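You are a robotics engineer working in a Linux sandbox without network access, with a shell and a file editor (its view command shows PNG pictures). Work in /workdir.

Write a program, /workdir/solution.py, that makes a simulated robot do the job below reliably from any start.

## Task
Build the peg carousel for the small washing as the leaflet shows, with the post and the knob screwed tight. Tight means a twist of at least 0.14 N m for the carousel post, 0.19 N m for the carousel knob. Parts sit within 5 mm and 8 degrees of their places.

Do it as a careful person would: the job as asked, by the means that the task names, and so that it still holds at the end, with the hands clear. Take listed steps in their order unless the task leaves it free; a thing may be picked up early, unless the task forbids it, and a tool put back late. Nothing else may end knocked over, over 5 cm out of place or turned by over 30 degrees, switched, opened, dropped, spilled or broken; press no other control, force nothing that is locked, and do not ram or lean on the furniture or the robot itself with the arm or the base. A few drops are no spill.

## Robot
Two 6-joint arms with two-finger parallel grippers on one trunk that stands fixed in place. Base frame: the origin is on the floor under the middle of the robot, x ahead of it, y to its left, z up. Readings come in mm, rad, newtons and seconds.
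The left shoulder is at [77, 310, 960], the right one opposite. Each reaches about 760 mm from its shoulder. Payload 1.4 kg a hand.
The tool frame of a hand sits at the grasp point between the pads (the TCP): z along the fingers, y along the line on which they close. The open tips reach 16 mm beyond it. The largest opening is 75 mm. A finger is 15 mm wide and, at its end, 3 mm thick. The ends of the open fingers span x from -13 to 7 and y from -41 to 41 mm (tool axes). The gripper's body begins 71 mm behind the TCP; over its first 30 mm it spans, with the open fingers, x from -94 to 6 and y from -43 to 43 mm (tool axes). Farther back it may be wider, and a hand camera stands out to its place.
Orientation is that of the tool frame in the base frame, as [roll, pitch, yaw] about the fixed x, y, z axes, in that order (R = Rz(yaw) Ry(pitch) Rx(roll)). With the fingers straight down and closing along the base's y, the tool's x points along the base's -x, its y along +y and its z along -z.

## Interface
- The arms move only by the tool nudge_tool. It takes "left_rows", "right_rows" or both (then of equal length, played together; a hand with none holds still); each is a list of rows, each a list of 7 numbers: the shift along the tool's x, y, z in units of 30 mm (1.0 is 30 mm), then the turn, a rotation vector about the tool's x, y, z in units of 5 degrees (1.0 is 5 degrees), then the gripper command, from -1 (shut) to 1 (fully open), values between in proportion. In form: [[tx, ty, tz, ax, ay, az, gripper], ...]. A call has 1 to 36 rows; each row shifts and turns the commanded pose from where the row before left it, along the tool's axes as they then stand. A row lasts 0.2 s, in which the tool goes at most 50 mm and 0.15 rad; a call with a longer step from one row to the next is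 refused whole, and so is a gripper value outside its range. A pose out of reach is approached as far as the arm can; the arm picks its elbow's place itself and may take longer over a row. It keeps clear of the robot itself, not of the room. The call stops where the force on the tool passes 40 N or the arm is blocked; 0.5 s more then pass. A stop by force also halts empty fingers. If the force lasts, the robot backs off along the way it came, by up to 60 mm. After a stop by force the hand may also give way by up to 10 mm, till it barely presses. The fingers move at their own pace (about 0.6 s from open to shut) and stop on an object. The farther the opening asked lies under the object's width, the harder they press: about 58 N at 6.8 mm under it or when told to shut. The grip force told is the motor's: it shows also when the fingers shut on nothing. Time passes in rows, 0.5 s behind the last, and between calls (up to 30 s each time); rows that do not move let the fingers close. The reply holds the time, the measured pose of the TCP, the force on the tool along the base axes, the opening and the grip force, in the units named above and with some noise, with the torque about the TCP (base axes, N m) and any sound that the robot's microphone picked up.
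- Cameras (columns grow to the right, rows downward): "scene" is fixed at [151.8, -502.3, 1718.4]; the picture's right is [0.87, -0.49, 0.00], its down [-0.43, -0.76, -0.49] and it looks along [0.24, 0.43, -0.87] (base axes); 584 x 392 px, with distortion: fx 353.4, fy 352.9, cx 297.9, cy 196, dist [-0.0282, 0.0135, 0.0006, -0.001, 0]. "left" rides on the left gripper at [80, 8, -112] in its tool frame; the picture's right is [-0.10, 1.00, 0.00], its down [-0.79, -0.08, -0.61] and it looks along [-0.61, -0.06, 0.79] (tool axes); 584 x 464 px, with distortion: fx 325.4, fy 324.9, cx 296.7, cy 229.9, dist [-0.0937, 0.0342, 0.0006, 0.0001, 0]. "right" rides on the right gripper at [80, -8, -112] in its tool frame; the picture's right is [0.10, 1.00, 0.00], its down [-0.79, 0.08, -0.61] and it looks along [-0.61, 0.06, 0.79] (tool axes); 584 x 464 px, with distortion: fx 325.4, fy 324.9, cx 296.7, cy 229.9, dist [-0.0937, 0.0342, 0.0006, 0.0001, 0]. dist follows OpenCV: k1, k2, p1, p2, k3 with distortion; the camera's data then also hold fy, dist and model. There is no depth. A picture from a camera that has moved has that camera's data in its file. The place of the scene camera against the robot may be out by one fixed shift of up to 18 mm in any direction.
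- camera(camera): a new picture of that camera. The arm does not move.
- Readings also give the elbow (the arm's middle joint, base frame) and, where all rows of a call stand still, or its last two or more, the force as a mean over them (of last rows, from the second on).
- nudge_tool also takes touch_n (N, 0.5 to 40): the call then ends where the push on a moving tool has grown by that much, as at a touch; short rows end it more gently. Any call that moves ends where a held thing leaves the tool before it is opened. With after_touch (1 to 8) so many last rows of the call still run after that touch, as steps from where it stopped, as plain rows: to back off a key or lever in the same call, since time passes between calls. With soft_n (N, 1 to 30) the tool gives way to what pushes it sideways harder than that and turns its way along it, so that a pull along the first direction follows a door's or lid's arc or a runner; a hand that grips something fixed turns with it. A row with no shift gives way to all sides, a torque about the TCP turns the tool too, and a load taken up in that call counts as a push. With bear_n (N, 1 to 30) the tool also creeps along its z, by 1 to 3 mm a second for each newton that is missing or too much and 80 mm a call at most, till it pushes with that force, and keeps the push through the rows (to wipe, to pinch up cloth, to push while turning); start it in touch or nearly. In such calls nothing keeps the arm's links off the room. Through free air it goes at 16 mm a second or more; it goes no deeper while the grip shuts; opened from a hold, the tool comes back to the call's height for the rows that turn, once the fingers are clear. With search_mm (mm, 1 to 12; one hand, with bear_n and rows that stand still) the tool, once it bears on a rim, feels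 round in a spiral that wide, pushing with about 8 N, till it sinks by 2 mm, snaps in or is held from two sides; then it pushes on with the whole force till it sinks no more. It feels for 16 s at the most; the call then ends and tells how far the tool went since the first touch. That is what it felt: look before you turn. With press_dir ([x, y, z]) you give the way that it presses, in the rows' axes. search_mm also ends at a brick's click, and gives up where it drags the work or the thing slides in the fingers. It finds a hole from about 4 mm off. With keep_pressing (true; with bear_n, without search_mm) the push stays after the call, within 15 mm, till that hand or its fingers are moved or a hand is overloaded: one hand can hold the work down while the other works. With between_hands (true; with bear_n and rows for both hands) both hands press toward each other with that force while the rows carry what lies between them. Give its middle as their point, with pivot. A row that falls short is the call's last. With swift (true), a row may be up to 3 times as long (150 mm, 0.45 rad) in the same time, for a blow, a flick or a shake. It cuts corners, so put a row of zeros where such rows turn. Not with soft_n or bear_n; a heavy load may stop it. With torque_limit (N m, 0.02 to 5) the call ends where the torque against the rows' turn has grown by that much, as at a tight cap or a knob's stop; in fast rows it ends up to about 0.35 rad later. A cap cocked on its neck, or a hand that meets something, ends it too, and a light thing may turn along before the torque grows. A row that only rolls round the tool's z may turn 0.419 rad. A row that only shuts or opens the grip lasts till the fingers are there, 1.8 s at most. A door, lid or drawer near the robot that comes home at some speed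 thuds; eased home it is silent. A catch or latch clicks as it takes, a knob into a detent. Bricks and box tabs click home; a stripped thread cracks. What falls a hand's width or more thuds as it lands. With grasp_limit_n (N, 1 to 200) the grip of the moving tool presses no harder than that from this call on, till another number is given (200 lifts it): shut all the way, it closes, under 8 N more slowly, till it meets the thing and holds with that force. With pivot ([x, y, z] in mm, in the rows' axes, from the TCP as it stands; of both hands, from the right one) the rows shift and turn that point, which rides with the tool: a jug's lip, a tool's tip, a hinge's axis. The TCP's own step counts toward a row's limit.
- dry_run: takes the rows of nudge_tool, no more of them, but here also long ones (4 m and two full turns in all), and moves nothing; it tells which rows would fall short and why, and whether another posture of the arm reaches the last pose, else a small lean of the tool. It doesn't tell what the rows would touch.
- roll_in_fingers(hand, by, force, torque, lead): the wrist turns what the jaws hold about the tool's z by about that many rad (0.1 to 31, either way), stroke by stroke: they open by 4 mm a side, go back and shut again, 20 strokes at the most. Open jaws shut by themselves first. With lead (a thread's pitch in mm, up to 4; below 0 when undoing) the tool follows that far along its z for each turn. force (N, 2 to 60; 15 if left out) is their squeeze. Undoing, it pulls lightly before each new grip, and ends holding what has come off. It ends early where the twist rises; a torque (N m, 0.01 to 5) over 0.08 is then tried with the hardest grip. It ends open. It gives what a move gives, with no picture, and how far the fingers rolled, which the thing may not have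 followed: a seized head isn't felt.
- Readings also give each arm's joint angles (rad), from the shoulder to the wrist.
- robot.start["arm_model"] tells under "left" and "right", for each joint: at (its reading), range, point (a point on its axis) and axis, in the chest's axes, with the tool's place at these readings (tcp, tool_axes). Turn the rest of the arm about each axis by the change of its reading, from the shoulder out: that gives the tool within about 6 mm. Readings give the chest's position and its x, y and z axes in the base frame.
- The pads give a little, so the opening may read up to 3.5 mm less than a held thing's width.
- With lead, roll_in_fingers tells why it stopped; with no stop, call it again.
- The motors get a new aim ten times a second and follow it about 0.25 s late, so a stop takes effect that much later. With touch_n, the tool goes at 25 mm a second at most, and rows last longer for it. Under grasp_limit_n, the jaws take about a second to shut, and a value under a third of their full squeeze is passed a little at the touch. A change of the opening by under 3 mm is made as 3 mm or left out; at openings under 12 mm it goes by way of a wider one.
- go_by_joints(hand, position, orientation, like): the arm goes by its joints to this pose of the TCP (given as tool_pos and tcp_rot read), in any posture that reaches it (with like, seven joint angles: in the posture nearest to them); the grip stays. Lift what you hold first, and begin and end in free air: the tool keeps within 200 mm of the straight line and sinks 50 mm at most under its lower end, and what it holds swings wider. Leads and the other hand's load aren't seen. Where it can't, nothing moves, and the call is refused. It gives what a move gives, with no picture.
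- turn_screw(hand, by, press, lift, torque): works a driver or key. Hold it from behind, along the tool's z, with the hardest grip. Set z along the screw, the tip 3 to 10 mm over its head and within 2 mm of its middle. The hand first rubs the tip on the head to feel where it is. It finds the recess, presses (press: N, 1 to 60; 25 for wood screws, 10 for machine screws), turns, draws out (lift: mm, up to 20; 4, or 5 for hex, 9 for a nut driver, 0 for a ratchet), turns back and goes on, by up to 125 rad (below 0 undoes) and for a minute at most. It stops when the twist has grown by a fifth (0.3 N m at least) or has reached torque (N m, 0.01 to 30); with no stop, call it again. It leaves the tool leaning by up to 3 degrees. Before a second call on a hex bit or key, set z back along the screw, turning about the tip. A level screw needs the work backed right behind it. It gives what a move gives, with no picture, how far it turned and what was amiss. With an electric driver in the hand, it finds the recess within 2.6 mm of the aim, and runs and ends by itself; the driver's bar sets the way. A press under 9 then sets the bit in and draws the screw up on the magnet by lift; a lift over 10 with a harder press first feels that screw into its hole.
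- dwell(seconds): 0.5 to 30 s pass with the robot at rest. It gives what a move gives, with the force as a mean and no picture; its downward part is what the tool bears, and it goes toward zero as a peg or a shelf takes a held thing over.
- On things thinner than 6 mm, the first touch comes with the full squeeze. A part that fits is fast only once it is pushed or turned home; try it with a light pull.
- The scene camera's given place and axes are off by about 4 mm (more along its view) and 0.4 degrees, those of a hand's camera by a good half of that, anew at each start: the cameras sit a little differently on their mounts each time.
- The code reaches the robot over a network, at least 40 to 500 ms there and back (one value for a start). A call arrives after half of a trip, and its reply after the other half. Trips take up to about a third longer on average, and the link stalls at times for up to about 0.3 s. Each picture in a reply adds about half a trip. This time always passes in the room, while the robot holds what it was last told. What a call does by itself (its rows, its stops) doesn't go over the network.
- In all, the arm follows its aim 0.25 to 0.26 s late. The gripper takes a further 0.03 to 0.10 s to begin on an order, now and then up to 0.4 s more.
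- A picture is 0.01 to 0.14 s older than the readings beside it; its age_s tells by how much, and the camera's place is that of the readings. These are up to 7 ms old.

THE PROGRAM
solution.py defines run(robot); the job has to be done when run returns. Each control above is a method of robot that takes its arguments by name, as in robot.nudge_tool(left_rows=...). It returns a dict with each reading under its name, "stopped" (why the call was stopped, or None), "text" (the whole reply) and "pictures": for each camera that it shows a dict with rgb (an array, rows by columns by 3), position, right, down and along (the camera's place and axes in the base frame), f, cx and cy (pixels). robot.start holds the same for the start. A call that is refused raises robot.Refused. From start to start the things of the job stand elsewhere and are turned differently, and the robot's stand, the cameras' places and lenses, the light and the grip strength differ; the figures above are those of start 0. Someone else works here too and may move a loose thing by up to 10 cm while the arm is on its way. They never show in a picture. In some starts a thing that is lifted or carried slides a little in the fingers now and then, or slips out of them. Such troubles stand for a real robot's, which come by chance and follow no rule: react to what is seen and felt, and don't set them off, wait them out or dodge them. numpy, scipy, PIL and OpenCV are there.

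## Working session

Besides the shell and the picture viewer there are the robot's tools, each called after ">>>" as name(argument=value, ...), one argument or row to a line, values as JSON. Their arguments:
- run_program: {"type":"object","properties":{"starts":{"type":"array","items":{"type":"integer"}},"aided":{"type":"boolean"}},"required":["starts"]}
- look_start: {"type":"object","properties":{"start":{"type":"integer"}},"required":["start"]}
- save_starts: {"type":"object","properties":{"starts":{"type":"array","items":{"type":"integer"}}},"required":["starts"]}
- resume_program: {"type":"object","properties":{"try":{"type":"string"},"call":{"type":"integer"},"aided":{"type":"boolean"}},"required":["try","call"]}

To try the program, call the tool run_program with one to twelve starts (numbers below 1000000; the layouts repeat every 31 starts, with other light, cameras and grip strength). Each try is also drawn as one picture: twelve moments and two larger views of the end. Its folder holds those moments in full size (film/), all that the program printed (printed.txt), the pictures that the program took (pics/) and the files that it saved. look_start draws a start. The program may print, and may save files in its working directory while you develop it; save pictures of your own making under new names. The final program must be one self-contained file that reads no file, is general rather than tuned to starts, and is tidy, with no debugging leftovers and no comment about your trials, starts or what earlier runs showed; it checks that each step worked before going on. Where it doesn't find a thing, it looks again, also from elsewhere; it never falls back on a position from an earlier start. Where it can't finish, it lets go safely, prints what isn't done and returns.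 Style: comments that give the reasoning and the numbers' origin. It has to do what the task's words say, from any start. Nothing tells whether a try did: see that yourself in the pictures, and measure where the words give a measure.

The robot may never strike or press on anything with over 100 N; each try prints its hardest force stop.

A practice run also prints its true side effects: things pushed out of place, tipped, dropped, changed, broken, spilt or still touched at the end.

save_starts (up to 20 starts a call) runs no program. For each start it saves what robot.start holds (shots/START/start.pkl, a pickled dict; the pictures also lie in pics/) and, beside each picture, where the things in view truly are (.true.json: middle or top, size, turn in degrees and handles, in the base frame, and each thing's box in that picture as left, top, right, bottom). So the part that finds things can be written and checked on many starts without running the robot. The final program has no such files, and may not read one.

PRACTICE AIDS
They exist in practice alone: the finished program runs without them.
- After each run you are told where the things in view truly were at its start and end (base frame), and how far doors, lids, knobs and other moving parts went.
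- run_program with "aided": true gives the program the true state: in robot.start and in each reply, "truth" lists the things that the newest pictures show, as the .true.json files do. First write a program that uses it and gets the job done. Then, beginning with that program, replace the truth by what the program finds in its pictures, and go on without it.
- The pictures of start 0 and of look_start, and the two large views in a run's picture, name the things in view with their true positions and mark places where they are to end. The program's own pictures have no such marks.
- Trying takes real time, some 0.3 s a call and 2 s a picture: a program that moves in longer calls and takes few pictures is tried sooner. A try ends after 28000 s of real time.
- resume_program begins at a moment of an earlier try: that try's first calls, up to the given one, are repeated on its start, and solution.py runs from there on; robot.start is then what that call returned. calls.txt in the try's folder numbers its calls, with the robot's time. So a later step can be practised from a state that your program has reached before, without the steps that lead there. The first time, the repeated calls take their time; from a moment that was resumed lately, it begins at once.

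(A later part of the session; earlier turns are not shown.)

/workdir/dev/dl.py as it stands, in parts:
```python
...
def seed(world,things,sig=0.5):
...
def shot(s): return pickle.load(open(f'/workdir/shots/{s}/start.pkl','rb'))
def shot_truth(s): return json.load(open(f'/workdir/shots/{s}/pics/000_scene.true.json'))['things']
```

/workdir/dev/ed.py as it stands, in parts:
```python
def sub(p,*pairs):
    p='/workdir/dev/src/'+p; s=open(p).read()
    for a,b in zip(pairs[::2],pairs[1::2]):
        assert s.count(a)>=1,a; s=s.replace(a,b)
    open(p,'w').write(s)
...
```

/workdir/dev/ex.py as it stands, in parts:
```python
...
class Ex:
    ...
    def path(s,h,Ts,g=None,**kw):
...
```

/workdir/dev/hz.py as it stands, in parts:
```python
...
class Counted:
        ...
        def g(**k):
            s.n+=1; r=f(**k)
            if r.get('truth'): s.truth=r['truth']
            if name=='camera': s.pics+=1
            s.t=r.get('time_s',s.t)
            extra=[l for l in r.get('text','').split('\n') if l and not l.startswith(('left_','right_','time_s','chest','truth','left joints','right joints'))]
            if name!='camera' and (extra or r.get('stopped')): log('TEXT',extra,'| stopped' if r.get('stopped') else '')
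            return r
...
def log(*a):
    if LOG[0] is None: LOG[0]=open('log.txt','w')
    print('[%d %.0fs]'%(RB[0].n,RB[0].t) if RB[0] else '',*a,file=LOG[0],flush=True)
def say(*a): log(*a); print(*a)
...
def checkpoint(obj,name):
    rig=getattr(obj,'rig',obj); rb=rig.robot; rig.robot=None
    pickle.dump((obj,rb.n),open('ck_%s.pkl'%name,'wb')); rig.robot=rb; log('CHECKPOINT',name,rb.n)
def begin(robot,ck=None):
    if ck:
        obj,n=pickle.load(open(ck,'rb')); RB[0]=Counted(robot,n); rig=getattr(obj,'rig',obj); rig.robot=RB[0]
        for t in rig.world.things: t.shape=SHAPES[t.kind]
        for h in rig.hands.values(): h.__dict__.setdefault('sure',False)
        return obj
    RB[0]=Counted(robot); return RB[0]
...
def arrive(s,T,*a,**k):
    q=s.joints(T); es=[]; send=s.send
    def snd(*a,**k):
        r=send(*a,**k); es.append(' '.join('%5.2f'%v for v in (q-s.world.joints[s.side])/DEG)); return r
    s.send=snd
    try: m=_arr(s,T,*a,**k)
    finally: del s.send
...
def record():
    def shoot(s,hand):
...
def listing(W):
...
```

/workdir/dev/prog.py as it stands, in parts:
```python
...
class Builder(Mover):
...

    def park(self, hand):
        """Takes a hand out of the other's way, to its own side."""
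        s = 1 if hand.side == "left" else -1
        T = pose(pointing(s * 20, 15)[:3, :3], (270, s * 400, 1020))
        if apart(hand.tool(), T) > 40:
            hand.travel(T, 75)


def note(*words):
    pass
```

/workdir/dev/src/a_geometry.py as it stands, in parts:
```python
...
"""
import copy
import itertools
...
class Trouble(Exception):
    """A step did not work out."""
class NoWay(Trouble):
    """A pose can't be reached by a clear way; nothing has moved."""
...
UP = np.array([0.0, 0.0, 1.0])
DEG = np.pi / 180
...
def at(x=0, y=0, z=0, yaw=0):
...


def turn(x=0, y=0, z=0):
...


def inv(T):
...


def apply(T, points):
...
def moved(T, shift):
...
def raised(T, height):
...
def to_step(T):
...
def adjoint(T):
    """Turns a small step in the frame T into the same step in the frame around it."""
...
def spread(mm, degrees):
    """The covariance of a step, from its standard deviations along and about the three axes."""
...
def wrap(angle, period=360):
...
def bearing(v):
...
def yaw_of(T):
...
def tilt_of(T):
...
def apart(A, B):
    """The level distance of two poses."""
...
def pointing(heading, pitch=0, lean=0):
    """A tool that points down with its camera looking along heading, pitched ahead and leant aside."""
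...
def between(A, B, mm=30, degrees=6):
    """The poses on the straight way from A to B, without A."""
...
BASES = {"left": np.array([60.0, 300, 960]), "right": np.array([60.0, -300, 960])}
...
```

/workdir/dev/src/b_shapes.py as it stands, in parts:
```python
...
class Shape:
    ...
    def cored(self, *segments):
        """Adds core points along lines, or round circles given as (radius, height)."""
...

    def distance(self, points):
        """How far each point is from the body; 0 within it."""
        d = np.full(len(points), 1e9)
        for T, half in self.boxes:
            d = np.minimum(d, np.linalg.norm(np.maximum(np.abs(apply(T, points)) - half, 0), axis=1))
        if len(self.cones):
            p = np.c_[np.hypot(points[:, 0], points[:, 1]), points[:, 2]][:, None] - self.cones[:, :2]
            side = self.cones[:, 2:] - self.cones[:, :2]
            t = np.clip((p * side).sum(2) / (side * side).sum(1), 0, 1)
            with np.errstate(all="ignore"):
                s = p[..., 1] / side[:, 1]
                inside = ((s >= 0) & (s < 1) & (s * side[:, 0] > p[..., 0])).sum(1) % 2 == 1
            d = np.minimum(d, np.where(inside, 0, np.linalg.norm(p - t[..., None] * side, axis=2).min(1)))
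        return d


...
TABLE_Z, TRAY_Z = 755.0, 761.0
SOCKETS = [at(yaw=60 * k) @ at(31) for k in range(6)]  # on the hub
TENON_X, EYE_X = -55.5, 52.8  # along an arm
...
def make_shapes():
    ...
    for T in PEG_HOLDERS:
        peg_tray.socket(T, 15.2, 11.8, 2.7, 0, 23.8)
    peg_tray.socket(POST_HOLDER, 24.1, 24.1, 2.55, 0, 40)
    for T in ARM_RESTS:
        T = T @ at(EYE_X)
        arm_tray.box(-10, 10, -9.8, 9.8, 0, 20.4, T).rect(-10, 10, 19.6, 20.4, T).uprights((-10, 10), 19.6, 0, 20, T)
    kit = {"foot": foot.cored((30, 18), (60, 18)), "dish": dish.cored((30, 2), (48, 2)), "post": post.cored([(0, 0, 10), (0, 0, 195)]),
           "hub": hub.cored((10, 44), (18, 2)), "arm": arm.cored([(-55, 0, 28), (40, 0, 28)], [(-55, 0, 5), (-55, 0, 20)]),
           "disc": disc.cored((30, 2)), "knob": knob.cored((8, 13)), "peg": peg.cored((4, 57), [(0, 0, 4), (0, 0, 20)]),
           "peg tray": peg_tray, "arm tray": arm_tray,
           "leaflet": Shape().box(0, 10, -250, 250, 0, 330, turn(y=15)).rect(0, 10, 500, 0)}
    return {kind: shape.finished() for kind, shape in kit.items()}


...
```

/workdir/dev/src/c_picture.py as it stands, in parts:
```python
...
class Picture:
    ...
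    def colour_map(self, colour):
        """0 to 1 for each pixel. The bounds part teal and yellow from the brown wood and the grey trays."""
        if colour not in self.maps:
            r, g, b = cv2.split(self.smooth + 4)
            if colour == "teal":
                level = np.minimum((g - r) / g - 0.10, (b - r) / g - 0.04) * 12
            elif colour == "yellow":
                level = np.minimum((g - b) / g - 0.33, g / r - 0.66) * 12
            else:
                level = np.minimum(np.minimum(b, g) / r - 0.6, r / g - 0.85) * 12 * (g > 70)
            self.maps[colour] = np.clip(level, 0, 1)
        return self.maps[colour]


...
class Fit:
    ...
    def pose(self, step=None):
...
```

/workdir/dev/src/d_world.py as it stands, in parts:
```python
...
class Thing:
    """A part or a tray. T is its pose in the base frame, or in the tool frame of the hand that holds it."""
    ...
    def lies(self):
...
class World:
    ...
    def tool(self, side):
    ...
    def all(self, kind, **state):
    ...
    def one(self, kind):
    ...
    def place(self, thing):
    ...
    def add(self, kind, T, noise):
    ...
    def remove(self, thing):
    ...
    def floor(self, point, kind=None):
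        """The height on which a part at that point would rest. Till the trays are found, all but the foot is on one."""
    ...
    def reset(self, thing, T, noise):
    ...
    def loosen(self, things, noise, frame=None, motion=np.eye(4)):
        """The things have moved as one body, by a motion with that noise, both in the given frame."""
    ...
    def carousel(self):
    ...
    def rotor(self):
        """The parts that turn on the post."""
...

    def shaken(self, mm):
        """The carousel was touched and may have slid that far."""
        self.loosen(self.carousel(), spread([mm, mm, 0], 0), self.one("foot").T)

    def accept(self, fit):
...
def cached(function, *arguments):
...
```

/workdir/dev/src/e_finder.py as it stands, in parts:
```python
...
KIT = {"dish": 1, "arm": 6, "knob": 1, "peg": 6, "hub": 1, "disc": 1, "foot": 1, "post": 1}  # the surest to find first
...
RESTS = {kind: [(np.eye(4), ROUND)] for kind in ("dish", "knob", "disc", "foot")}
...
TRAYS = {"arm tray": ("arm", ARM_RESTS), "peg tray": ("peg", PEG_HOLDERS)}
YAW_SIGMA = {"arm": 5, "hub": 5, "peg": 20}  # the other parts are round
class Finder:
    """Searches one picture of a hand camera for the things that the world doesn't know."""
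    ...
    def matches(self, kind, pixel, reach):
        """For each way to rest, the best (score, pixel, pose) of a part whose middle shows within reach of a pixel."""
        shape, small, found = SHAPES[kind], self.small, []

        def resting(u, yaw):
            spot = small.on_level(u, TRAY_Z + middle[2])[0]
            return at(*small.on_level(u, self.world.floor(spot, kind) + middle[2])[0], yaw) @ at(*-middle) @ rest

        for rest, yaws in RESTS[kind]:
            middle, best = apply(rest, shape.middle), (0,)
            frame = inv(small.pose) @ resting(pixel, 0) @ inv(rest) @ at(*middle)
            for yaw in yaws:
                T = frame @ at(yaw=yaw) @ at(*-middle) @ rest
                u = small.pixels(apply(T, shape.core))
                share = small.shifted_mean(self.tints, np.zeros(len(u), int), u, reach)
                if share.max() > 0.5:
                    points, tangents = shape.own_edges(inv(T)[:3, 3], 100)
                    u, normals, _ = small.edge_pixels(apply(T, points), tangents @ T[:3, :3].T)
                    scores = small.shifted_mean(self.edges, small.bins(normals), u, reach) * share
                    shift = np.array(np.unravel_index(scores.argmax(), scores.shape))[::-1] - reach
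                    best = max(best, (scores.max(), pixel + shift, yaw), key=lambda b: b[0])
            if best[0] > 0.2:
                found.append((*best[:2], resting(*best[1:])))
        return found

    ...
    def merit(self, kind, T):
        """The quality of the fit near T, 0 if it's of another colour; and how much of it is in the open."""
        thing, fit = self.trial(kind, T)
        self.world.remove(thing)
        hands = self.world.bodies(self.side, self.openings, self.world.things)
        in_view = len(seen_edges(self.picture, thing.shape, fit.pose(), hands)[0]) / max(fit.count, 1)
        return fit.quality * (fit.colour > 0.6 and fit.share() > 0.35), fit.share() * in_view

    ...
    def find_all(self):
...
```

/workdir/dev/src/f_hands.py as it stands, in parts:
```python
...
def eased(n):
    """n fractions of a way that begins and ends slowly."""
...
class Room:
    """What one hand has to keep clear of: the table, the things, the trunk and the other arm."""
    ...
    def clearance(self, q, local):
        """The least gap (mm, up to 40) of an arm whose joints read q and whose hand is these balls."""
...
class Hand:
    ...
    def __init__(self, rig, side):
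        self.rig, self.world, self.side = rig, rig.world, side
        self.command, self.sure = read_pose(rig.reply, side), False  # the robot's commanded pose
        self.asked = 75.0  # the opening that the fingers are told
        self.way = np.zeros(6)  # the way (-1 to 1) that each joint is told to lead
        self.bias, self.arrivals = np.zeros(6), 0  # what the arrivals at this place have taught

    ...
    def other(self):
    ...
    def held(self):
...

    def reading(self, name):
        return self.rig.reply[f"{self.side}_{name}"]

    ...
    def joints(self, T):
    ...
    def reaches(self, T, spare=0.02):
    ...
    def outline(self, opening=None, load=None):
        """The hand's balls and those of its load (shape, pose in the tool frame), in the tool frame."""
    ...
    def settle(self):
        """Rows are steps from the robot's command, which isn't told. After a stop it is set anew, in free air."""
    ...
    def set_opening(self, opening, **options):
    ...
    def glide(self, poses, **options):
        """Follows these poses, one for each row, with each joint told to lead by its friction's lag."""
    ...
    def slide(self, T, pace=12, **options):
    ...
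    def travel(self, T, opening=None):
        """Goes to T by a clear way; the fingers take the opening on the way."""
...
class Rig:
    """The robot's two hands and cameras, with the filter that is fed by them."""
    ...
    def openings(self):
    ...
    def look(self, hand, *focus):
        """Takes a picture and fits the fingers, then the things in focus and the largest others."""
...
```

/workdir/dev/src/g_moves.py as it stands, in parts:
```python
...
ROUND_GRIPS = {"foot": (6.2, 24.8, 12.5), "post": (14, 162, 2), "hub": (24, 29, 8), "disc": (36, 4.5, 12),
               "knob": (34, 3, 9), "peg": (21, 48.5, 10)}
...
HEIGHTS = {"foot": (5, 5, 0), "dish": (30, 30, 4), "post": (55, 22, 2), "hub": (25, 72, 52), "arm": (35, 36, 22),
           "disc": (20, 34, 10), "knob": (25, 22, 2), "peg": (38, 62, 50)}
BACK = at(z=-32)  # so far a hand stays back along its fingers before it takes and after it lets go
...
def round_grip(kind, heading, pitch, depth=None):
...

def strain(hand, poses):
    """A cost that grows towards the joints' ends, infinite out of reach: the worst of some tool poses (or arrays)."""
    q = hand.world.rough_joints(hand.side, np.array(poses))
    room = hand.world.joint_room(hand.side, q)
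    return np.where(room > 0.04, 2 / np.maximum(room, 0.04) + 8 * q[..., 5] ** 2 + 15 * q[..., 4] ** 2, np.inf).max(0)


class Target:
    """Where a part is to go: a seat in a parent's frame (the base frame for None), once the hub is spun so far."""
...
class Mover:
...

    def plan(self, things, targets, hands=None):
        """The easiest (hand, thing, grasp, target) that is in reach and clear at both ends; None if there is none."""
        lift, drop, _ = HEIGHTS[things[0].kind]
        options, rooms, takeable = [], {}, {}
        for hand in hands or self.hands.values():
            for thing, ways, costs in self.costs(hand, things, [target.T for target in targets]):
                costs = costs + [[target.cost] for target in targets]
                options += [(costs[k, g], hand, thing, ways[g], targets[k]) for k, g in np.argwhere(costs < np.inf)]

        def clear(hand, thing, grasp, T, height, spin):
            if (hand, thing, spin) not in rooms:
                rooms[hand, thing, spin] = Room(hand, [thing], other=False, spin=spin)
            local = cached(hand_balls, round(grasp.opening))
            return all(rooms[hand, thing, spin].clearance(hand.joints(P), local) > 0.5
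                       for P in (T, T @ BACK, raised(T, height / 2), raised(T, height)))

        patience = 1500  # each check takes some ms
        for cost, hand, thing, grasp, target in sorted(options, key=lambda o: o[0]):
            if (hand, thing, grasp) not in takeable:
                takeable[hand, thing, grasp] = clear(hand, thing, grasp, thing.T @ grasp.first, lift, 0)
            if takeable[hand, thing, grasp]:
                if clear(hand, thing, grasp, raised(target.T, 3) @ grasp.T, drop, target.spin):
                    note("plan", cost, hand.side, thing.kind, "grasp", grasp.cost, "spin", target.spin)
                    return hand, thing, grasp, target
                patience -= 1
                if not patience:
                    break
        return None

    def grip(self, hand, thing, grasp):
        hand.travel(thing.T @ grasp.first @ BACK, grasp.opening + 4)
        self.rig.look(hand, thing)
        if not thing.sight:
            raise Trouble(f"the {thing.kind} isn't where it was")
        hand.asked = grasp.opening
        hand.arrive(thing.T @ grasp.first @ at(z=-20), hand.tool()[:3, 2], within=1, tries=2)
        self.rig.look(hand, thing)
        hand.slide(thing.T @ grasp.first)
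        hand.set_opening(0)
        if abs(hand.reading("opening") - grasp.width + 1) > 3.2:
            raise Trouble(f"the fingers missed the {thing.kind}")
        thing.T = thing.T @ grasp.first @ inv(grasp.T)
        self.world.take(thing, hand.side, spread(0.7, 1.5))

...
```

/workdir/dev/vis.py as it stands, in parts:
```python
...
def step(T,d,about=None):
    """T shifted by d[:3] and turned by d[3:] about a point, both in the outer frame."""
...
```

View /workdir/v/a.png

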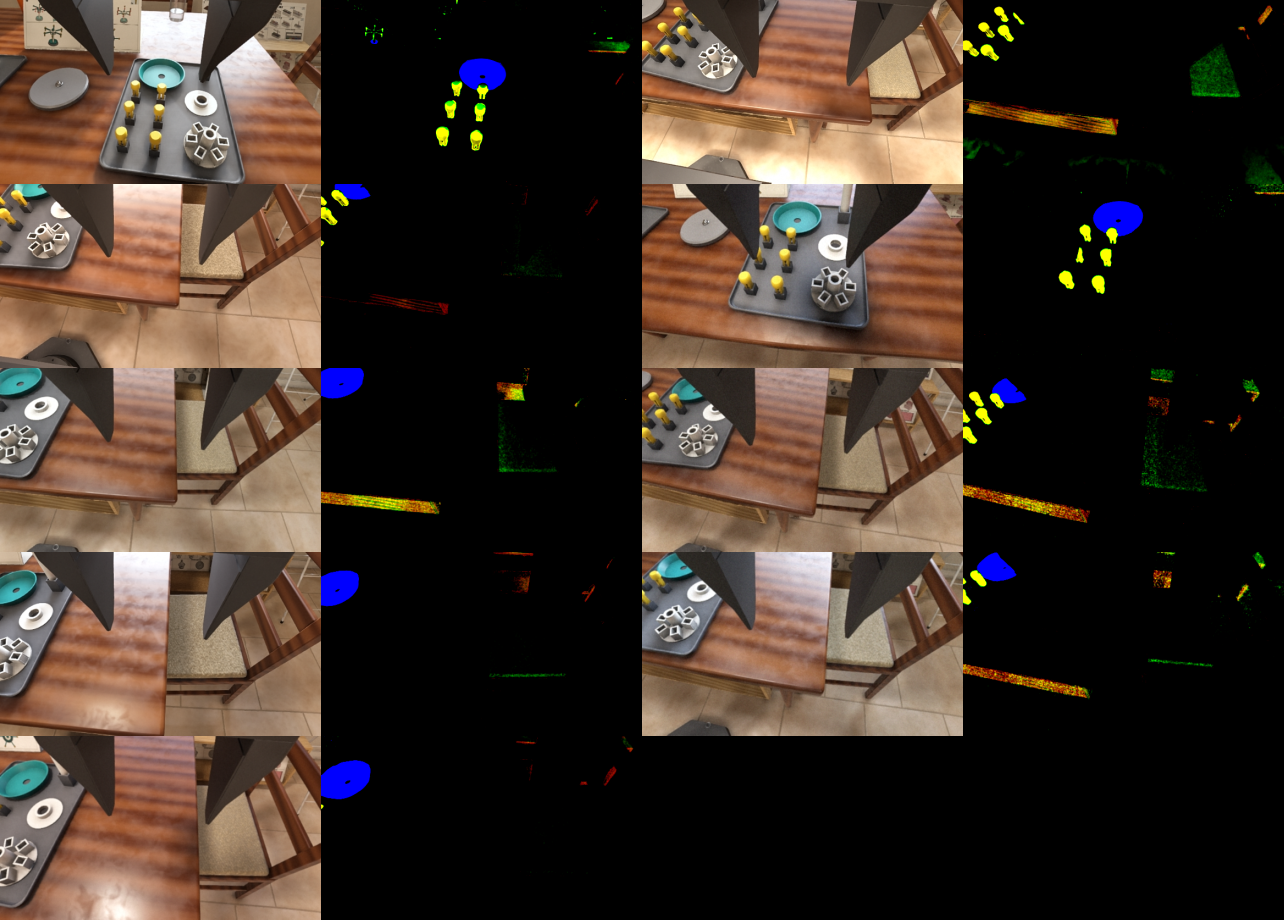

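```bash
cd /workdir/dev; cat > /tmp/e.py <<'EOF'
import sys; sys.path.insert(0,'/workdir/dev')
from ed import *
sub('c_picture.py','level = np.minimum((g - b) / g - 0.33, g / r - 0.66) * 12','level = np.minimum((g - b) / g - 0.2 - 1.2 * np.maximum(0.86 - g / r, 0), g / r - 0.66) * 12')
sub('b_shapes.py','peg.cored((4, 57), [(0, 0, 4), (0, 0, 20)])','peg.cored((7, 52), [(-4, 0, 4), (-4, 0, 44)], [(4, 0, 4), (4, 0, 44)])')
sub('e_finder.py','fit.colour > 0.6','fit.colour > 0.5','share.max() > 0.5','share.max() > 0.45')
sub('d_world.py','''    def shaken(self, mm):
        """The carousel was touched and may have slid that far."""
        self.loosen(self.carousel(), spread([mm, mm, 0], 0), self.one("foot").T)
''','''    def shaken(self, mm, degrees=0):
        """The carousel was touched: it may have slid that far, and its hub may have turned that much."""
        self.loosen(self.carousel(), spread([mm, mm, 0], 0), self.one("foot").T)
        if degrees and self.rotor():
            self.loosen(self.rotor(), spread(0, [0, 0, degrees]), self.one("hub").T)

    def rocked(self, arms):
        """These fitted arms may have rocked in their sockets, with their pegs."""
        for arm in arms:
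            pegs = [peg for peg in self.all("peg", fitted=True) if apart(peg.T, arm.T @ at(EYE_X)) < 20]
            self.loosen([arm] + pegs, spread(0.2, 1.2), arm.T @ at(TENON_X, 0, 11))
''')
EOF
python3 /tmp/e.py
python3 - <<'EOF'
s=open('/workdir/dev/src/g_moves.py').read()
i=s.index('    def grip(')
s=s[:i]+'''    def park(self, hand):
        """Takes a hand out of the other's way, to its own side."""
        s = 1 if hand.side == "left" else -1
        T = pose(pointing(s * 20, 15)[:3, :3], (270, s * 400, 1020))
        if apart(hand.tool(), T) > 40:
            hand.travel(T, None if hand.held else 75)

    def approach(self, hand, thing, grasp):
        """Brings the open fingers round a thing, looking twice on the way."""
        self.park(hand.other)
        hand.travel(thing.T @ grasp.first @ BACK, grasp.opening + 4)
        self.rig.look(hand, thing)
        if thing.sight:
            hand.asked = grasp.opening
            hand.arrive(thing.T @ grasp.first @ at(z=-20), hand.tool()[:3, 2], within=1, tries=2)
            self.rig.look(hand, thing)
        if not thing.sight:
            thing.doubted = not thing.fitted
            raise Trouble(f"the {thing.kind} isn't where it was")
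        hand.slide(thing.T @ grasp.first)

    def grip(self, hand, thing, grasp):
        self.approach(hand, thing, grasp)
        hand.set_opening(0)
        if abs(hand.reading("opening") - grasp.width + 1) > 3.2:
            thing.doubted = True
            raise Trouble(f"the fingers missed the {thing.kind}")
        hand.width = grasp.width
        thing.T = thing.T @ grasp.first @ inv(grasp.T)
        self.world.take(thing, hand.side, spread(0.7, 1.5))

    def take(self, hand, thing, grasp):
        hand.home = thing.T
        self.grip(hand, thing, grasp)
        hand.slide(raised(hand.tool(), HEIGHTS[thing.kind][0]), 7)
        self.world.loosen([thing], spread(0.5, 1.5), np.eye(4))
        self.look_at_load(hand)
        note("in hand", to_step(grasp.T @ thing.T) / [1, 1, 1, DEG, DEG, DEG])

    def look_at_load(self, hand, *focus):
        self.rig.look(hand, *focus)
        if not hand.holds():
            raise Trouble(f"the {hand.held.kind} slipped out of the fingers")

    def let_go(self, hand):
        hand.set_opening(hand.width + 16)
        hand.slide(hand.tool() @ BACK)

    def set_down(self, hand, T):
        """Puts what a hand holds down at a rest pose."""
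        thing, lift = hand.held, HEIGHTS[hand.held.kind][0]
        hand.travel(raised(T, lift) @ inv(thing.T))
        self.look_at_load(hand)
        hand.arrive(raised(T, lift - 8) @ inv(thing.T), point=thing.T[:3, 3])
        hand.slide(T @ inv(thing.T), 5)
        self.world.reset(thing, T, spread([2, 2, 0.5], [1.5, 1.5, 3 if thing.kind in YAW_SIGMA or tilt_of(T) > 45 else 0.01]))
        self.let_go(hand)
        self.rig.look(hand, thing)
        thing.doubted = not thing.sight

    def align(self, hand, eye, parent, seat, height, point, within):
        """Brings the held part that high over its seat, till a picture shows its point within the bound."""
        thing = hand.held
        for _ in range(5):
            hand.arrive(parent.T @ raised(seat, height) @ inv(thing.T), point=apply(thing.T, point), within=0.8 * within)
            self.rig.look(eye, parent, thing)
            miss = self.miss(thing, parent, seat, point)
            if np.hypot(miss[0], miss[1]) < within:
                break
        return miss

    def miss(self, thing, parent, seat, point=(0, 0, 0)):
        """Where a part's point is, from where it would be if the part were seated."""
        return apply(inv(parent.T @ seat) @ self.world.place(thing), point) - point

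    def watch(self, hand, point, distance=190, pitch=15, heading=None, skip=()):
        """Brings a hand's camera to where it sees a point from about that distance, pitch and heading.

        It keeps away from the headings in skip, and tells the one that it took.
        """
        room, local, mount = Room(hand), hand.outline(75), self.world.mount(hand.side)
        radial = bearing(point - BASES[hand.side])
        options = []
        for turned, tipped, far, angle in itertools.product(range(-90, 91, 15), range(0, 51, 10), (1, 1.25, 1.6, 2.2), (15, 30)):
            # Up to 35 degrees from the fingers' direction, the gripper doesn't hide what the camera looks at.
            seen = mount[:3, 3] + far * distance * np.array([-np.sin(angle * DEG), 0, np.cos(angle * DEG)])
            T = at(*point) @ pointing(radial + turned, tipped) @ at(*-seen)
            off = abs(wrap(radial + turned - (radial if heading is None else heading)))
            if not any(abs(wrap(radial + turned - h)) < 25 for h in skip):
                options.append((strain(hand, [T]) + 0.6 * off + 0.7 * abs(tipped + angle - 20 - pitch) + 70 * far, T))
        clear = (T for cost, T in sorted(options, key=lambda o: o[0])
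                 if cost < np.inf and room.clearance(hand.joints(T), local) > 16)
        for T in itertools.islice(clear, 6):
            with contextlib.suppress(NoWay):
                hand.travel(T, 75)
                return bearing(T[:3, 2] - T[:3, 0])
        raise NoWay("no camera can get a view")

    def spin(self, angle):
        """Turns the hub by as much of that angle as one sweep allows: open fingers take a fitted arm round."""
        world, axis = self.world, at(*self.world.one("hub").T[:3, 3])
        angles = np.linspace(0, angle, 2 + int(abs(angle) / 4))
        turns = np.array([axis @ at(yaw=a) @ inv(axis) for a in angles])
        options = []
        for hand, arm, grasp in itertools.product(self.hands.values(), world.all("arm", fitted=True), cached(grasps, "arm", False)):
            if np.allclose(grasp.first, grasp.T) and not hand.held:
                T = turns @ arm.T @ grasp.T
                costs = np.maximum.accumulate(strain(hand, (T, T @ BACK)))
                options += [(cost + grasp.cost - 2 * abs(angles[k]), k, hand, arm, grasp) for k, cost in enumerate(costs)
                            if cost < np.inf and (abs(angles[k]) > 20 or k == len(angles) - 1)]
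        for _, k, hand, arm, grasp in sorted(options, key=lambda o: o[0])[:600]:
            local = cached(hand_balls, round(grasp.opening))
            if all(Room(hand, [arm], False, angles[i]).clearance(hand.joints(turns[i] @ arm.T @ grasp.T @ back), local) > 2
                   for i in (0, k, k // 2) for back in (np.eye(4), BACK)):
                break
        else:
            raise Trouble("no hand can turn the hub")
        note("spin", angle, angles[k], hand.side)
        self.approach(hand, arm, grasp)
        hand.set_opening(grasp.width + 5)
        axis = at(*world.one("hub").T[:3, 3])
        hand.glide([axis @ at(yaw=angles[k] * t) @ inv(axis) @ arm.T @ grasp.T for t in eased(k + 3)])
        world.loosen(world.rotor(), spread(0, [0, 0, 2]), axis, at(yaw=angles[k]))
        world.rocked(world.all("arm", fitted=True))
        hand.width = grasp.width
        self.let_go(hand)
        world.shaken(0.5)
        self.rig.look(hand, arm, world.one("hub"))
        note("spun", yaw_of(world.one("hub").T))

    def free_places(self, thing, rests, step):
        """Poses on a grid at which a thing could rest, 12 mm from all else and within the span of the trays."""
        world = self.world
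        corners = np.concatenate([apply(t.T, t.shape.corners) for t in world.things if t.kind in TRAYS])
        low, high = corners.min(0)[:2], corners.max(0)[:2]
        bodies = [(t.shape, inv(world.place(t))) for t in world.things if t is not thing]
        for x, y, rest in itertools.product(np.arange(low[0], high[0], step), np.arange(low[1], high[1], step), rests):
            T = at(x, y, world.floor(np.array([x, y, 0]))) @ rest
            points = apply(T, thing.shape.skin[::1 + len(thing.shape.skin) // 60])
            points[:, 2] = np.maximum(points[:, 2], T[2, 3] - rest[2, 3] + 12)  # the floor itself is no obstacle
            if (points[:, :2] > low).all() and all(
                    shape.beyond(apply(back, points), 12) or shape.distance(apply(back, points)).min() > 12 for shape, back in bodies):
                yield T
'''
open('/workdir/dev/src/g_moves.py','w').write(s)
EOF
cat > src/h_job.py <<'EOF'


# ----------------------------------------------------------------------------------- the job

ORDER = ("dish", "post", "hub", "arm", "disc", "knob", "peg")
SCREWED = {"post": 0.14, "knob": 0.19}  # N m, from the task
# For each part: what it sits on, and how high on that; the screwed ones as they sit before they are turned.
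STACK = {"dish": ("foot", 20), "post": ("foot", 30), "hub": ("post", 150), "disc": ("hub", 38), "knob": ("post", 208)}
LEADS = {"arm": (TENON_X, 0, 0)}  # the point that goes in first, where that isn't the origin


class Builder(Mover):
    """The steps of the leaflet."""
    # Spots that cover the table as far as the hands reach, with the middle of each hand's half first.
    SPOTS = {"left": [(400, 490), (540, 490), (460, 220), (400, 620), (400, 360), (560, 330), (520, 640), (340, 200)],
             "right": [(380, -110), (520, -110), (430, 40), (380, -240), (520, -240), (340, 20), (540, 20), (300, -110)]}

    # Finding

    def missing(self):
        counts = {**KIT, **dict.fromkeys(TRAYS, 1)}
        return [kind for kind, count in counts.items() if len(self.world.all(kind, doubted=False)) < count]

    def scan(self, hand, spot, distance, least_share, **view):
        """Looks at a spot and searches the picture for all that is missing."""
        if abs(hand.other.tool()[1, 3] - spot[1]) < 330:
            self.park(hand.other)
        with contextlib.suppress(NoWay):
            self.watch(hand, np.array([*spot[:2], TRAY_Z + 15]), distance, pitch=0, **view)
            picture = self.rig.look(hand, *(t for t in self.world.things if not t.fitted))
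            Finder(self.world, picture, hand.side, self.rig.openings(), least_share).find_all()
            note("missing", self.missing())

    def sweep(self, least):
        """Goes over the table, for so many rounds of views at the least, till nothing is missing."""
        for k, spots in enumerate(2 * list(zip(*self.SPOTS.values()))):
            for hand, spot in zip(self.hands.values(), spots):
                own = {"arm", "knob", "arm tray"} if hand.side == "left" else set(KIT) - {"arm", "knob"} | {"peg tray"}
                if k < least or own & set(self.missing()) or k > 3 and self.missing():
                    self.scan(hand, spot, 330 if k < 8 else 260, 0.8 if k < 8 else 0.5, heading=0 if k < 8 else None)

    def survey(self):
        world = self.world
        self.sweep(2)
        if not all(world.one(kind) for kind in ("foot", "post", *TRAYS)):
            raise Trouble("not found: " + ", ".join(self.missing()))
        # The leaflet stands behind the foot, beyond both trays; a wall along their far edges keeps the hands off it.
        far = max(apply(t.T, t.shape.corners)[:, 0].max() for t in world.things if t.kind in TRAYS)
        world.add("leaflet", at(far + 5, world.one("foot").T[1, 3], TABLE_Z), np.zeros((6, 6)))
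        world.charted = TABLE_Z

    def search(self):
        """Finds again what was moved or dropped: round where it was last, then all over the table."""
        for thing in [t for t in self.world.things if t.doubted]:
            spot = thing.T[:3, 3]
            nearer = sorted(self.hands.values(), key=lambda h: np.linalg.norm(spot - BASES[h.side]))
            for hand, turned in ((nearer[0], 0), (nearer[0], 50), (nearer[0], -50), (nearer[1], 0)):
                if thing in self.world.things and thing.doubted:
                    self.scan(hand, spot, 270, 0.7, heading=bearing(spot - BASES[hand.side]) + turned)
        if any(t.doubted for t in self.world.things):
            self.sweep(0)
        for thing in [t for t in self.world.things if t.doubted]:
            self.world.remove(thing)

    # The foot

    def place_foot(self):
        """The arms are short, so the foot is slid to where both hands reach all that has to go on it."""
        self.search()
        world, foot = self.world, self.world.one("foot")
        if foot is None:
            raise Trouble("the foot can't be found")
        room = [(t.shape, inv(t.T)) for t in world.things if t is not foot]

        def effort(T):
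            total = 0
            for kind, z in (("dish", 20), ("post", 30), ("hub", 174), ("disc", 212), ("knob", 232), ("arm", 178), ("peg", 162)):
                out = {"arm": 31 - TENON_X, "peg": 31 - TENON_X + EYE_X}.get(kind, 0)
                seats = [T @ at(z=z, yaw=yaw) @ at(out) for yaw in range(0, 360, 20)]
                costs = [[c.min() for _, _, c in self.costs(hand, world.all(kind), seats)] for hand in self.hands.values()]
                costs = np.minimum(np.min(costs, 0), [150 if t.lies() else 1000 for t in world.all(kind)])
                total += costs.max(initial=0) + costs.sum() / 6
            return total + 0.03 * apart(T, foot.T)

        def way_clear(T):
            rim = foot.shape.skin[foot.shape.skin[:, 2] < 20][::3]
            points = np.concatenate([apply(P, rim) for P in between(foot.T, T)])
            return all(shape.distance(apply(back, points)).min() > 4 for shape, back in room)

        places = [T for T in self.free_places(foot, [at(yaw=yaw_of(foot.T))], 20) if T[2, 3] == TABLE_Z and way_clear(T)]
        efforts = [effort(T) for T in places + [foot.T]]
        goal = (places + [foot.T])[np.argmin(efforts)]
        note("foot", foot.T[:2, 3], goal[:2, 3], min(efforts), efforts[-1], len(places))
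        if apart(goal, foot.T) > 15:
            self.drag_foot(goal)

    def drag_foot(self, goal):
        """Slides the foot by its stud. It takes about 12 N, at which the soft arm trails by some 50 mm."""
        world, foot = self.world, self.world.one("foot")
        plan = self.plan([foot], [Target(world, None, goal)])
        if plan is None:
            raise Trouble("no hand can slide the foot")
        hand, _, grasp, _ = plan
        self.grip(hand, foot, grasp)
        aim = world.place(foot)
        for _ in range(6):
            rest = (goal[:3, 3] - world.place(foot)[:3, 3]) * [1, 1, 0]
            if np.linalg.norm(rest) < 8 or not hand.holds():
                break
            aim = moved(aim, rest)
            hand.slide(raised(aim, 10) @ grasp.T, 10)

        def here():
            return at(*world.place(foot)[:2, 3], TABLE_Z, yaw_of(world.place(foot)))

        for _ in range(2):  # takes the pull off, so that the hand doesn't spring on when it opens
            hand.slide(here() @ grasp.T, 10)
        world.reset(foot, here(), spread([3, 3, 0.05], [0.03, 0.03, 0.01]))
        self.let_go(hand)
        self.rig.look(hand, foot)
        foot.doubted = not foot.sight
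        if foot.doubted or apart(foot.T, goal) > 20:
            raise Trouble("the foot didn't get to its place")

    # Mounting

    def targets(self, kind, spins=(0,)):
        """The free places for a kind of part, with the hub spun by each of these angles."""
        world = self.world
        if kind == "arm":
            places = [(world.one("hub"), T @ at(-TENON_X, 0, 4)) for T in SOCKETS]
        elif kind == "peg":
            places = [(arm, at(EYE_X, 0, -16, yaw)) for arm in world.all("arm") for yaw in (0, 180)]
        else:
            places = [(world.one(STACK[kind][0]), at(z=STACK[kind][1], yaw=yaw)) for yaw in range(0, 360, 15)]
        targets = []
        for parent, T in places:
            gap = min((apart(parent.T @ T, t.T) for t in world.all(kind, fitted=True)), default=50)
            if gap > 20:  # arms side by side leave room at the other sockets for a hand that comes level
                targets += [Target(world, parent, T, a, (30 + abs(a) / 5) * (a != 0) + 10 * (kind == "arm" and gap > 110))
                            for a in spins]
        return targets

    def choices(self, kind):
        """The loose parts to choose from, in groups. A lying arm goes in as early as it can, while there is room."""
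        loose = self.world.all(kind, fitted=False)

        def covers(upper, lower):
            points = np.concatenate([apply(raised(lower.T, z), lower.shape.skin) for z in (6, 14, 22, 30)])
            return upper is not lower and upper.shape.distance(apply(inv(upper.T), points)).min() < 3

        lying = [t for t in loose if t.lies()]
        free = [t for t in lying if not any(covers(upper, t) for upper in loose)]
        above = [t for t in loose if t not in lying and any(covers(t, lower) for lower in lying)]
        standing = [t for t in loose if t not in lying]
        return [group for group in ([free] if self.world.all("arm", fitted=True) else []) + [above, standing, free, lying] if group]

    def fetch(self, kind):
        """Takes a part that can then be brought to a free place, spinning the hub or re-laying the part if need be."""
        for _ in range(8):
            self.search()
            spinning = kind in ("arm", "peg") and self.world.all("arm", fitted=True)
            targets = self.targets(kind, range(-170, 181, 10) if spinning else (0,))
            for things in self.choices(kind):
                plan = self.plan(things, targets) or self.plan_relay(things, targets)
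                if plan:
                    break
            else:
                raise Trouble(f"no {kind} is to be found where a hand can take it")
            hand, thing, grasp, target = plan
            if target.spin:
                self.spin(target.spin)
                continue
            self.take(hand, thing, grasp)
            if target.parent:
                return hand
            self.set_down(hand, target.T)
        raise Trouble(f"the {kind} can't be brought within reach")

    def plan_relay(self, things, targets):
        """A plan that lays a part down at a free place, from where a hand can then bring it to one of targets."""
        for thing in things:
            rest = at(z=-self.world.floor(thing.T[:3, 3])) @ at(*-thing.T[:2, 3]) @ thing.T
            if not thing.lies() and thing.kind in ("peg", "post"):
                continue  # they would topple
            rest = RESTS["arm"][2][0] if thing.kind == "arm" and not thing.lies() else rest
            yaws = range(0, 360, 30) if thing.kind in ("arm", "peg", "post") else (0,)
            ghosts = [Thing(thing.kind, T, None) for T in self.free_places(thing, [at(yaw=a) @ rest for a in yaws], 45)]
            if not ghosts:
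                continue
            hands, extra = self.hands.values(), np.array([[target.cost] for target in targets])
            second = np.min([[(c + extra).min() for _, _, c in self.costs(h, ghosts, [t.T for t in targets])] for h in hands], 0)
            first = np.min([next(self.costs(h, [thing], [g.T for g in ghosts]))[2].min(1) for h in hands], 0)
            for k in np.argsort(first + second)[:40]:
                if first[k] + second[k] < np.inf and self.plan([ghosts[k]], targets, ignore=[thing]):
                    plan = self.plan([thing], [Target(self.world, None, ghosts[k].T)])
                    if plan:
                        note("relay", ghosts[k].T[:3, 3])
                        return plan
        return None

    def best_target(self, hand):
        """The easiest free place for the part as it now sits in the fingers."""
        thing, drop = hand.held, HEIGHTS[hand.held.kind][1]
        room, local = Room(hand, other=False), cached(hand_balls, round(hand.width + 16))
        options = []
        for target in self.targets(thing.kind):
            T = target.T @ inv(thing.T)
            poses = [raised(T, 3), raised(T, 3) @ BACK, raised(T, drop)]
            if thing.kind in SCREWED:  # a place from which the thread can be started is better
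                target.cost += min(strain(hand, [target.T @ at(yaw=-45) @ inv(thing.T)]), 50)
            options.append((strain(hand, poses, 0.015) + target.cost, poses, target))
        for cost, poses, target in sorted(options, key=lambda o: o[0]):
            if cost < np.inf and all(room.clearance(hand.joints(T), local) > 0 for T in poses):
                return target
        raise NoWay(f"the {thing.kind} sits so in the fingers that it can't be brought in")

    def mount(self, kind):
        world, (_, drop, rim) = self.world, HEIGHTS[kind]
        hand = next((h for h in self.hands.values() if h.held), None) or self.fetch(kind)
        thing, target = hand.held, self.best_target(hand)
        parent, seat = target.parent, target.seat
        self.park(hand.other)
        hand.travel(parent.T @ raised(seat, drop) @ inv(thing.T))
        self.look_at_load(hand, parent)
        eye = hand
        if kind == "post" or hand.tool()[2, 2] > -0.4:  # its own camera can't see the joint
            eye, headings = hand.other, []
            for _ in range(2):
                spot = apply(parent.T @ seat, LEADS.get(kind, (0, 0, 0))) + (rim + 20) * UP
                headings.append(self.watch(eye, spot, 200, skip=headings))
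                self.rig.look(eye, parent, thing)
        self.insert(hand, eye, parent, seat, rim)
        if kind in SCREWED:
            self.start_thread(hand, parent.T @ raised(seat, -1.5))
        pivot = adjoint(at(TENON_X, 0, 11) if kind == "arm" else np.eye(4))
        play = spread([0.5, 0.5, 0.5], [1, 2, 2] if kind in YAW_SIGMA else [1, 1, 0.01])
        # An arm hangs down by 4 degrees, as far as its tenon's play allows.
        droop = at(TENON_X + 7) @ turn(y=3) @ at(-TENON_X - 7) if kind == "arm" else np.eye(4)
        world.seat(thing, parent, seat @ droop, pivot @ play @ pivot.T)
        thing.fitted = True
        self.let_go(hand)
        world.shaken(0.3, 1)
        world.rocked([parent] if kind == "peg" else world.all("arm") if kind == "disc" else [])
        self.rig.look(hand, thing, parent)
        note("after", thing.sight, to_step(inv(parent.T @ seat) @ thing.T) / [1, 1, 1, DEG, DEG, DEG])

    def insert(self, hand, eye, parent, seat, rim):
        thing, point = hand.held, LEADS.get(hand.held.kind, (0, 0, 0))

        def lower(height, pace):
            hand.slide(parent.T @ raised(seat, height) @ inv(thing.T), pace)
            self.rig.look(eye, parent, thing)
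            miss = self.miss(thing, parent, seat, point)
            note("lowered to", height, miss, hand.reading("contact_force"))
            return miss

        for _ in range(5):
            note("aligned", self.align(hand, eye, parent, seat, rim + 3, point, 0.4 if thing.kind in ("arm", "peg", "disc") else 0.9))
            if parent.sight is False and thing.kind != "hub" or thing.sight is False or not hand.holds():
                raise Trouble(f"the {thing.kind} or its place can't be made out")
            if rim < 6 or lower(rim - 5, 3)[2] < rim - 2.2:
                miss = lower(-1.5, 5)
                if miss[2] < 1.5 and np.hypot(miss[0], miss[1]) < 2:
                    return
            hand.slide(parent.T @ raised(seat, rim + 5) @ inv(thing.T), 5)
            self.world.shaken(0.3, 0.5)
            self.world.rocked([parent] if thing.kind == "peg" else [])
        raise Trouble(f"the {thing.kind} doesn't go in")

    # Screwing

    def start_thread(self, hand, T):
        """Turns the held part on as far as the wrist goes, so that it can't topple when it is let go."""
        room, local = Room(hand, other=True), cached(hand_balls, round(hand.width + 16))
        poses = (T @ at(yaw=-angle) @ inv(hand.held.T) for angle in range(0, 121, 4))
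        poses = list(itertools.takewhile(lambda P: strain(hand, (P, P @ BACK)) < np.inf
                                         and room.clearance(hand.joints(P), local) > 0, poses))
        note("start thread", 4 * len(poses))
        if len(poses) > 3:
            hand.glide(poses + poses[-1:], torque_limit=0.12)

    def plan_strokes(self, thing):
        """The hand, pitch and headings (falling, as a screw is tightened) of the longest clear stroke."""
        best = (0,)
        centre, local = at(*thing.T[:3, 3]), cached(hand_balls, ROUND_GRIPS[thing.kind][0] + 14)
        for hand, pitch in itertools.product(self.hands.values(), range(0, 51, 5)):
            room = Room(hand, [thing], other=False)
            headings = bearing(centre[:3, 3] - BASES[hand.side]) + np.arange(90, -91, -6)

            def free(heading):
                T = centre @ round_grip(thing.kind, heading, pitch)
                return strain(hand, (T, raised(T, 4), raised(T, -7))) < np.inf and room.clearance(hand.joints(T), local) > 0.5

            for usable, run in itertools.groupby(headings, free):
                run = list(run)
                if usable and len(run) - pitch / 10 > best[0]:
                    best = (len(run) - pitch / 10, hand, pitch, run)
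        if best[0] < 2:
            raise Trouble(f"no hand can turn the {thing.kind}")
        return best[1:]

    def screw(self, kind):
        world, thing = self.world, self.world.one(kind)
        hand, pitch, headings = self.plan_strokes(thing)
        note("strokes", hand.side, pitch, headings[0], headings[-1])
        self.park(hand.other)
        width, middle = ROUND_GRIPS[kind][0], headings[len(headings) // 2]

        def grasp(heading):
            return at(*thing.T[:3, 3]) @ round_grip(kind, heading, pitch)

        def heading():
            return middle + wrap(bearing(np.cross(hand.tool()[:3, 1], UP)) - middle)

        def stroke(end, step, **options):
            return hand.glide([grasp(h) for h in np.linspace(heading(), end, 2 + int(abs(end - heading()) / step))], **options)

        def holds_twist():
            start = heading()
            for ahead in (3, 5, 7):
                hand.glide([grasp(start - ahead)] * 4)
                note("proof", start - ahead - heading(), hand.reading("ft_torque"), hand.reading("contact_force"))
                if hand.reading("ft_torque")[2] > 0.3:
                    return True
            return False

        hand.travel(raised(grasp(middle), 4), 75)
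        self.rig.look(hand, thing, world.one("dish"))
        hand.asked = width + 14
        hand.arrive(grasp(middle), tries=2)
        turned, tight = 0, False
        while not tight:
            if turned > 8 * 360:
                raise Trouble(f"the {kind} doesn't get tight")
            stroke(headings[0], 6)
            hand.set_opening(0)
            if abs(hand.reading("opening") - width + 1) > 3.2:
                raise Trouble(f"the fingers missed the {kind}")
            while not tight:
                stopped = stroke(headings[-1], 4, torque_limit=0.12)
                tight = (stopped or hand.reading("ft_torque")[2] > 0.22) and holds_twist()
                if not stopped:
                    break
            angle = headings[0] - heading()
            turned += angle
            note("stroke", turned, tight, hand.reading("ft_torque"), hand.reading("opening"))
            if tight:
                hand.glide([grasp(heading())] * 2)
            hand.set_opening(75 if tight else width + 14)
            hand.settle()
            world.loosen([thing], spread([0.05, 0.05, 0.4], 0.01), motion=at(z=-angle / 360 * (turned < 5 * 360)))
            world.shaken(3 if tight else 1.5, 3)
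            self.rig.look(hand, thing, *world.all("hub", fitted=True), world.one("dish"))
            note("height", thing.T[:3, 3])

    # The whole

    def recover(self, give_back):
        """After a trouble: notes what was dropped, frees the hands and, if so told, puts back what they hold."""
        world = self.world
        for hand in self.hands.values():
            thing = hand.held
            if thing:
                self.rig.look(hand)
                if not hand.holds() or thing.sight is False and thing.kind == "dish":
                    T = world.place(thing)
                    world.reset(thing, at(*T[:2, 3], world.floor(T[:3, 3]), yaw_of(T)), spread([5, 5, 0.5], [1, 1, 5]))
                    thing.doubted, thing = True, None
            if thing is None and hand.asked < 10:
                hand.set_opening(hand.reading("opening") + 16)
            if Room(hand).clearance(world.joints[hand.side], hand.outline()) < 4:
                T = raised(hand.tool(), HEIGHTS[thing.kind][1]) if thing else hand.tool() @ BACK
                if hand.reaches(T):
                    hand.slide(T, 6)
            if thing and give_back:
                self.set_down(hand, hand.home)

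    def attempt(self, step, *arguments):
        for tries in range(1, 7):
            try:
                return step(*arguments)
            except Trouble as trouble:
                print(f"again: {trouble}")
                note("TROUBLE", trouble)
                if tries == 6:
                    raise
                self.recover(give_back=tries % 2 == 0 or isinstance(trouble, NoWay))

    def build(self):
        self.survey()
        self.attempt(self.place_foot)
        for kind in ORDER:
            while len(self.world.all(kind, fitted=True)) < KIT[kind]:
                note("=====", kind)
                self.attempt(self.mount, kind)
            if kind in SCREWED:
                note("=====", "screw", kind)
                self.attempt(self.screw, kind)
        for hand in self.hands.values():
            self.park(hand)


def note(*words):
    pass
EOF
cat > /tmp/e.py <<'EOF'
import sys; sys.path.insert(0,'/workdir/dev')
from ed import *
sub('a_geometry.py','import copy','import contextlib\nimport copy')
sub('g_moves.py','def plan(self, things, targets, hands=None):','def plan(self, things, targets, ignore=()):','for hand in hands or self.hands.values():','for hand in self.hands.values():',
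'Room(hand, [thing], other=False, spin=spin)','Room(hand, [thing, *ignore], other=False, spin=spin)',
'def strain(hand, poses):','def strain(hand, poses, spare=0.04):','np.where(room > 0.04,','np.where(room > spare,')
sub('b_shapes.py','''    def distance(self, points):''','''    def beyond(self, points, gap):
        """Whether all points are that far outside the body's bounds."""
        return (np.maximum(self.low - points, points - self.high).max(1) > gap).all()

    def distance(self, points):''')
sub('f_hands.py','''    def reading(self, name):''','''    def holds(self):
        """Whether the fingers still stand on a thing of the width that they took; the pads give by up to 3.5 mm."""
        return self.reading("opening") > max(self.width - 5, 0.6)

    def reading(self, name):''','''        self.way = np.zeros(6)  #''','''        self.width, self.home = 0.0, None  # the width that they gripped last, and where that thing came from
        self.way = np.zeros(6)  #''')
EOF
python3 /tmp/e.py; python3 build.py
cat >> hz.py <<'EOF'
def full(robot):
    record(); M=Builder(begin(robot)); W=M.world; t0=time.time()
    sv=M.survey
    def survey():
        try: sv()
        finally: log('SURVEY',listing(W)); checkpoint(M,'survey'); Rig.shoot=_shoot
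    Builder.survey=lambda s,f=Builder.survey:(f(s),log('SURVEY',listing(W)),setattr(Rig,'shoot',_shoot))
    try: M.build(); say('DONE %.0fs real'%(time.time()-t0))
    except Exception:
        log(traceback.format_exc()); say('FAIL',' | '.join(l.strip() for l in traceback.format_exc().split('\n')[-5:])[-260:],[k for k in ORDER if W.all(k,fitted=True)][-1:]); log(listing(W)); checkpoint(M,'fail')
EOF
cat > ../solution.py <<'EOF'
import sys; sys.path.insert(0,'/workdir/dev')
from hz import *
def run(robot): full(robot)
EOF
cat > /tmp/t.py <<'EOF'
import sys; sys.path.insert(0,'/workdir/dev')
from dl import *
class FakeRobot:
    def __init__(s,k): s.start=shot(k)
NOTES=[]; prog.note=lambda *a: NOTES.append(a)
Builder.drag_foot=lambda s,g:None; Builder.sweep=lambda s,k:None
for s in map(int,sys.argv[1:]):
    M=Builder(FakeRobot(s)); W=M.world; seed(W,shot_truth(s)); t=time.time(); M.survey(); M.place_foot()
    print(s,W.one('hub').T[:2,3],W.one('leaflet').T[:2,3],[np.round(x) for x in NOTES[-1][1:]],'%.0fs'%(time.time()-t))
EOF
python3 /tmp/t.py 0 1 2 9 22 28 30; python3 t5.py 0 6 027*
```

```text
0 [ 375. -236.] [678.98 179.  ] [array([521., 179.]), array([383.,  69.]), np.float64(395.0), np.float64(510.0), np.int64(95)] 8s
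1 [ 330. -222.] [622.65 139.  ] [array([477., 139.]), array([393.,  64.]), np.float64(338.0), np.float64(404.0), np.int64(88)] 7s
2 [ 345. -109.] [619.21 264.  ] [array([453., 264.]), array([443., 184.]), np.float64(381.0), np.float64(400.0), np.int64(68)] 6s
9 [ 277. -131.] [562.84 286.  ] [array([459., 286.]), array([285., 174.]), np.float64(286.0), np.float64(319.0), np.int64(95)] 7s
22 [ 284. -183.] [568.42 225.  ] [array([400., 225.]), array([293., 106.]), np.float64(289.0), np.float64(324.0), np.int64(78)] 6s
28 [ 278. -144.] [579.01 231.  ] [array([437., 231.]), array([382., 156.]), np.float64(342.0), np.float64(363.0), np.int64(88)] 7s
30 [ 329. -178.] [608.89 207.  ] [array([411., 207.]), array([357., 127.]), np.float64(382.0), np.float64(403.0), np.int64(84)] 7s
027_start1 16s [13, 4, 2, 0, 0, 0] arm(10):5 arm:5 arm:4 arm:4 arm(92):6 knob foot:3 dish:5 peg:5 peg:5 peg:5 peg:5 peg:5 hub:6 disc:6 peg tray post arm:5 arm tray peg:5
027_start2 10s [11, 0, 0, 0, 0, 0] arm:8 arm:8 arm:8 arm:8 arm:9 arm(90):15 knob foot:8 arm tray dish:8 peg:7 peg:7 peg:7 peg:7 peg:7 hub:7 disc:8 peg tray post peg:7
```

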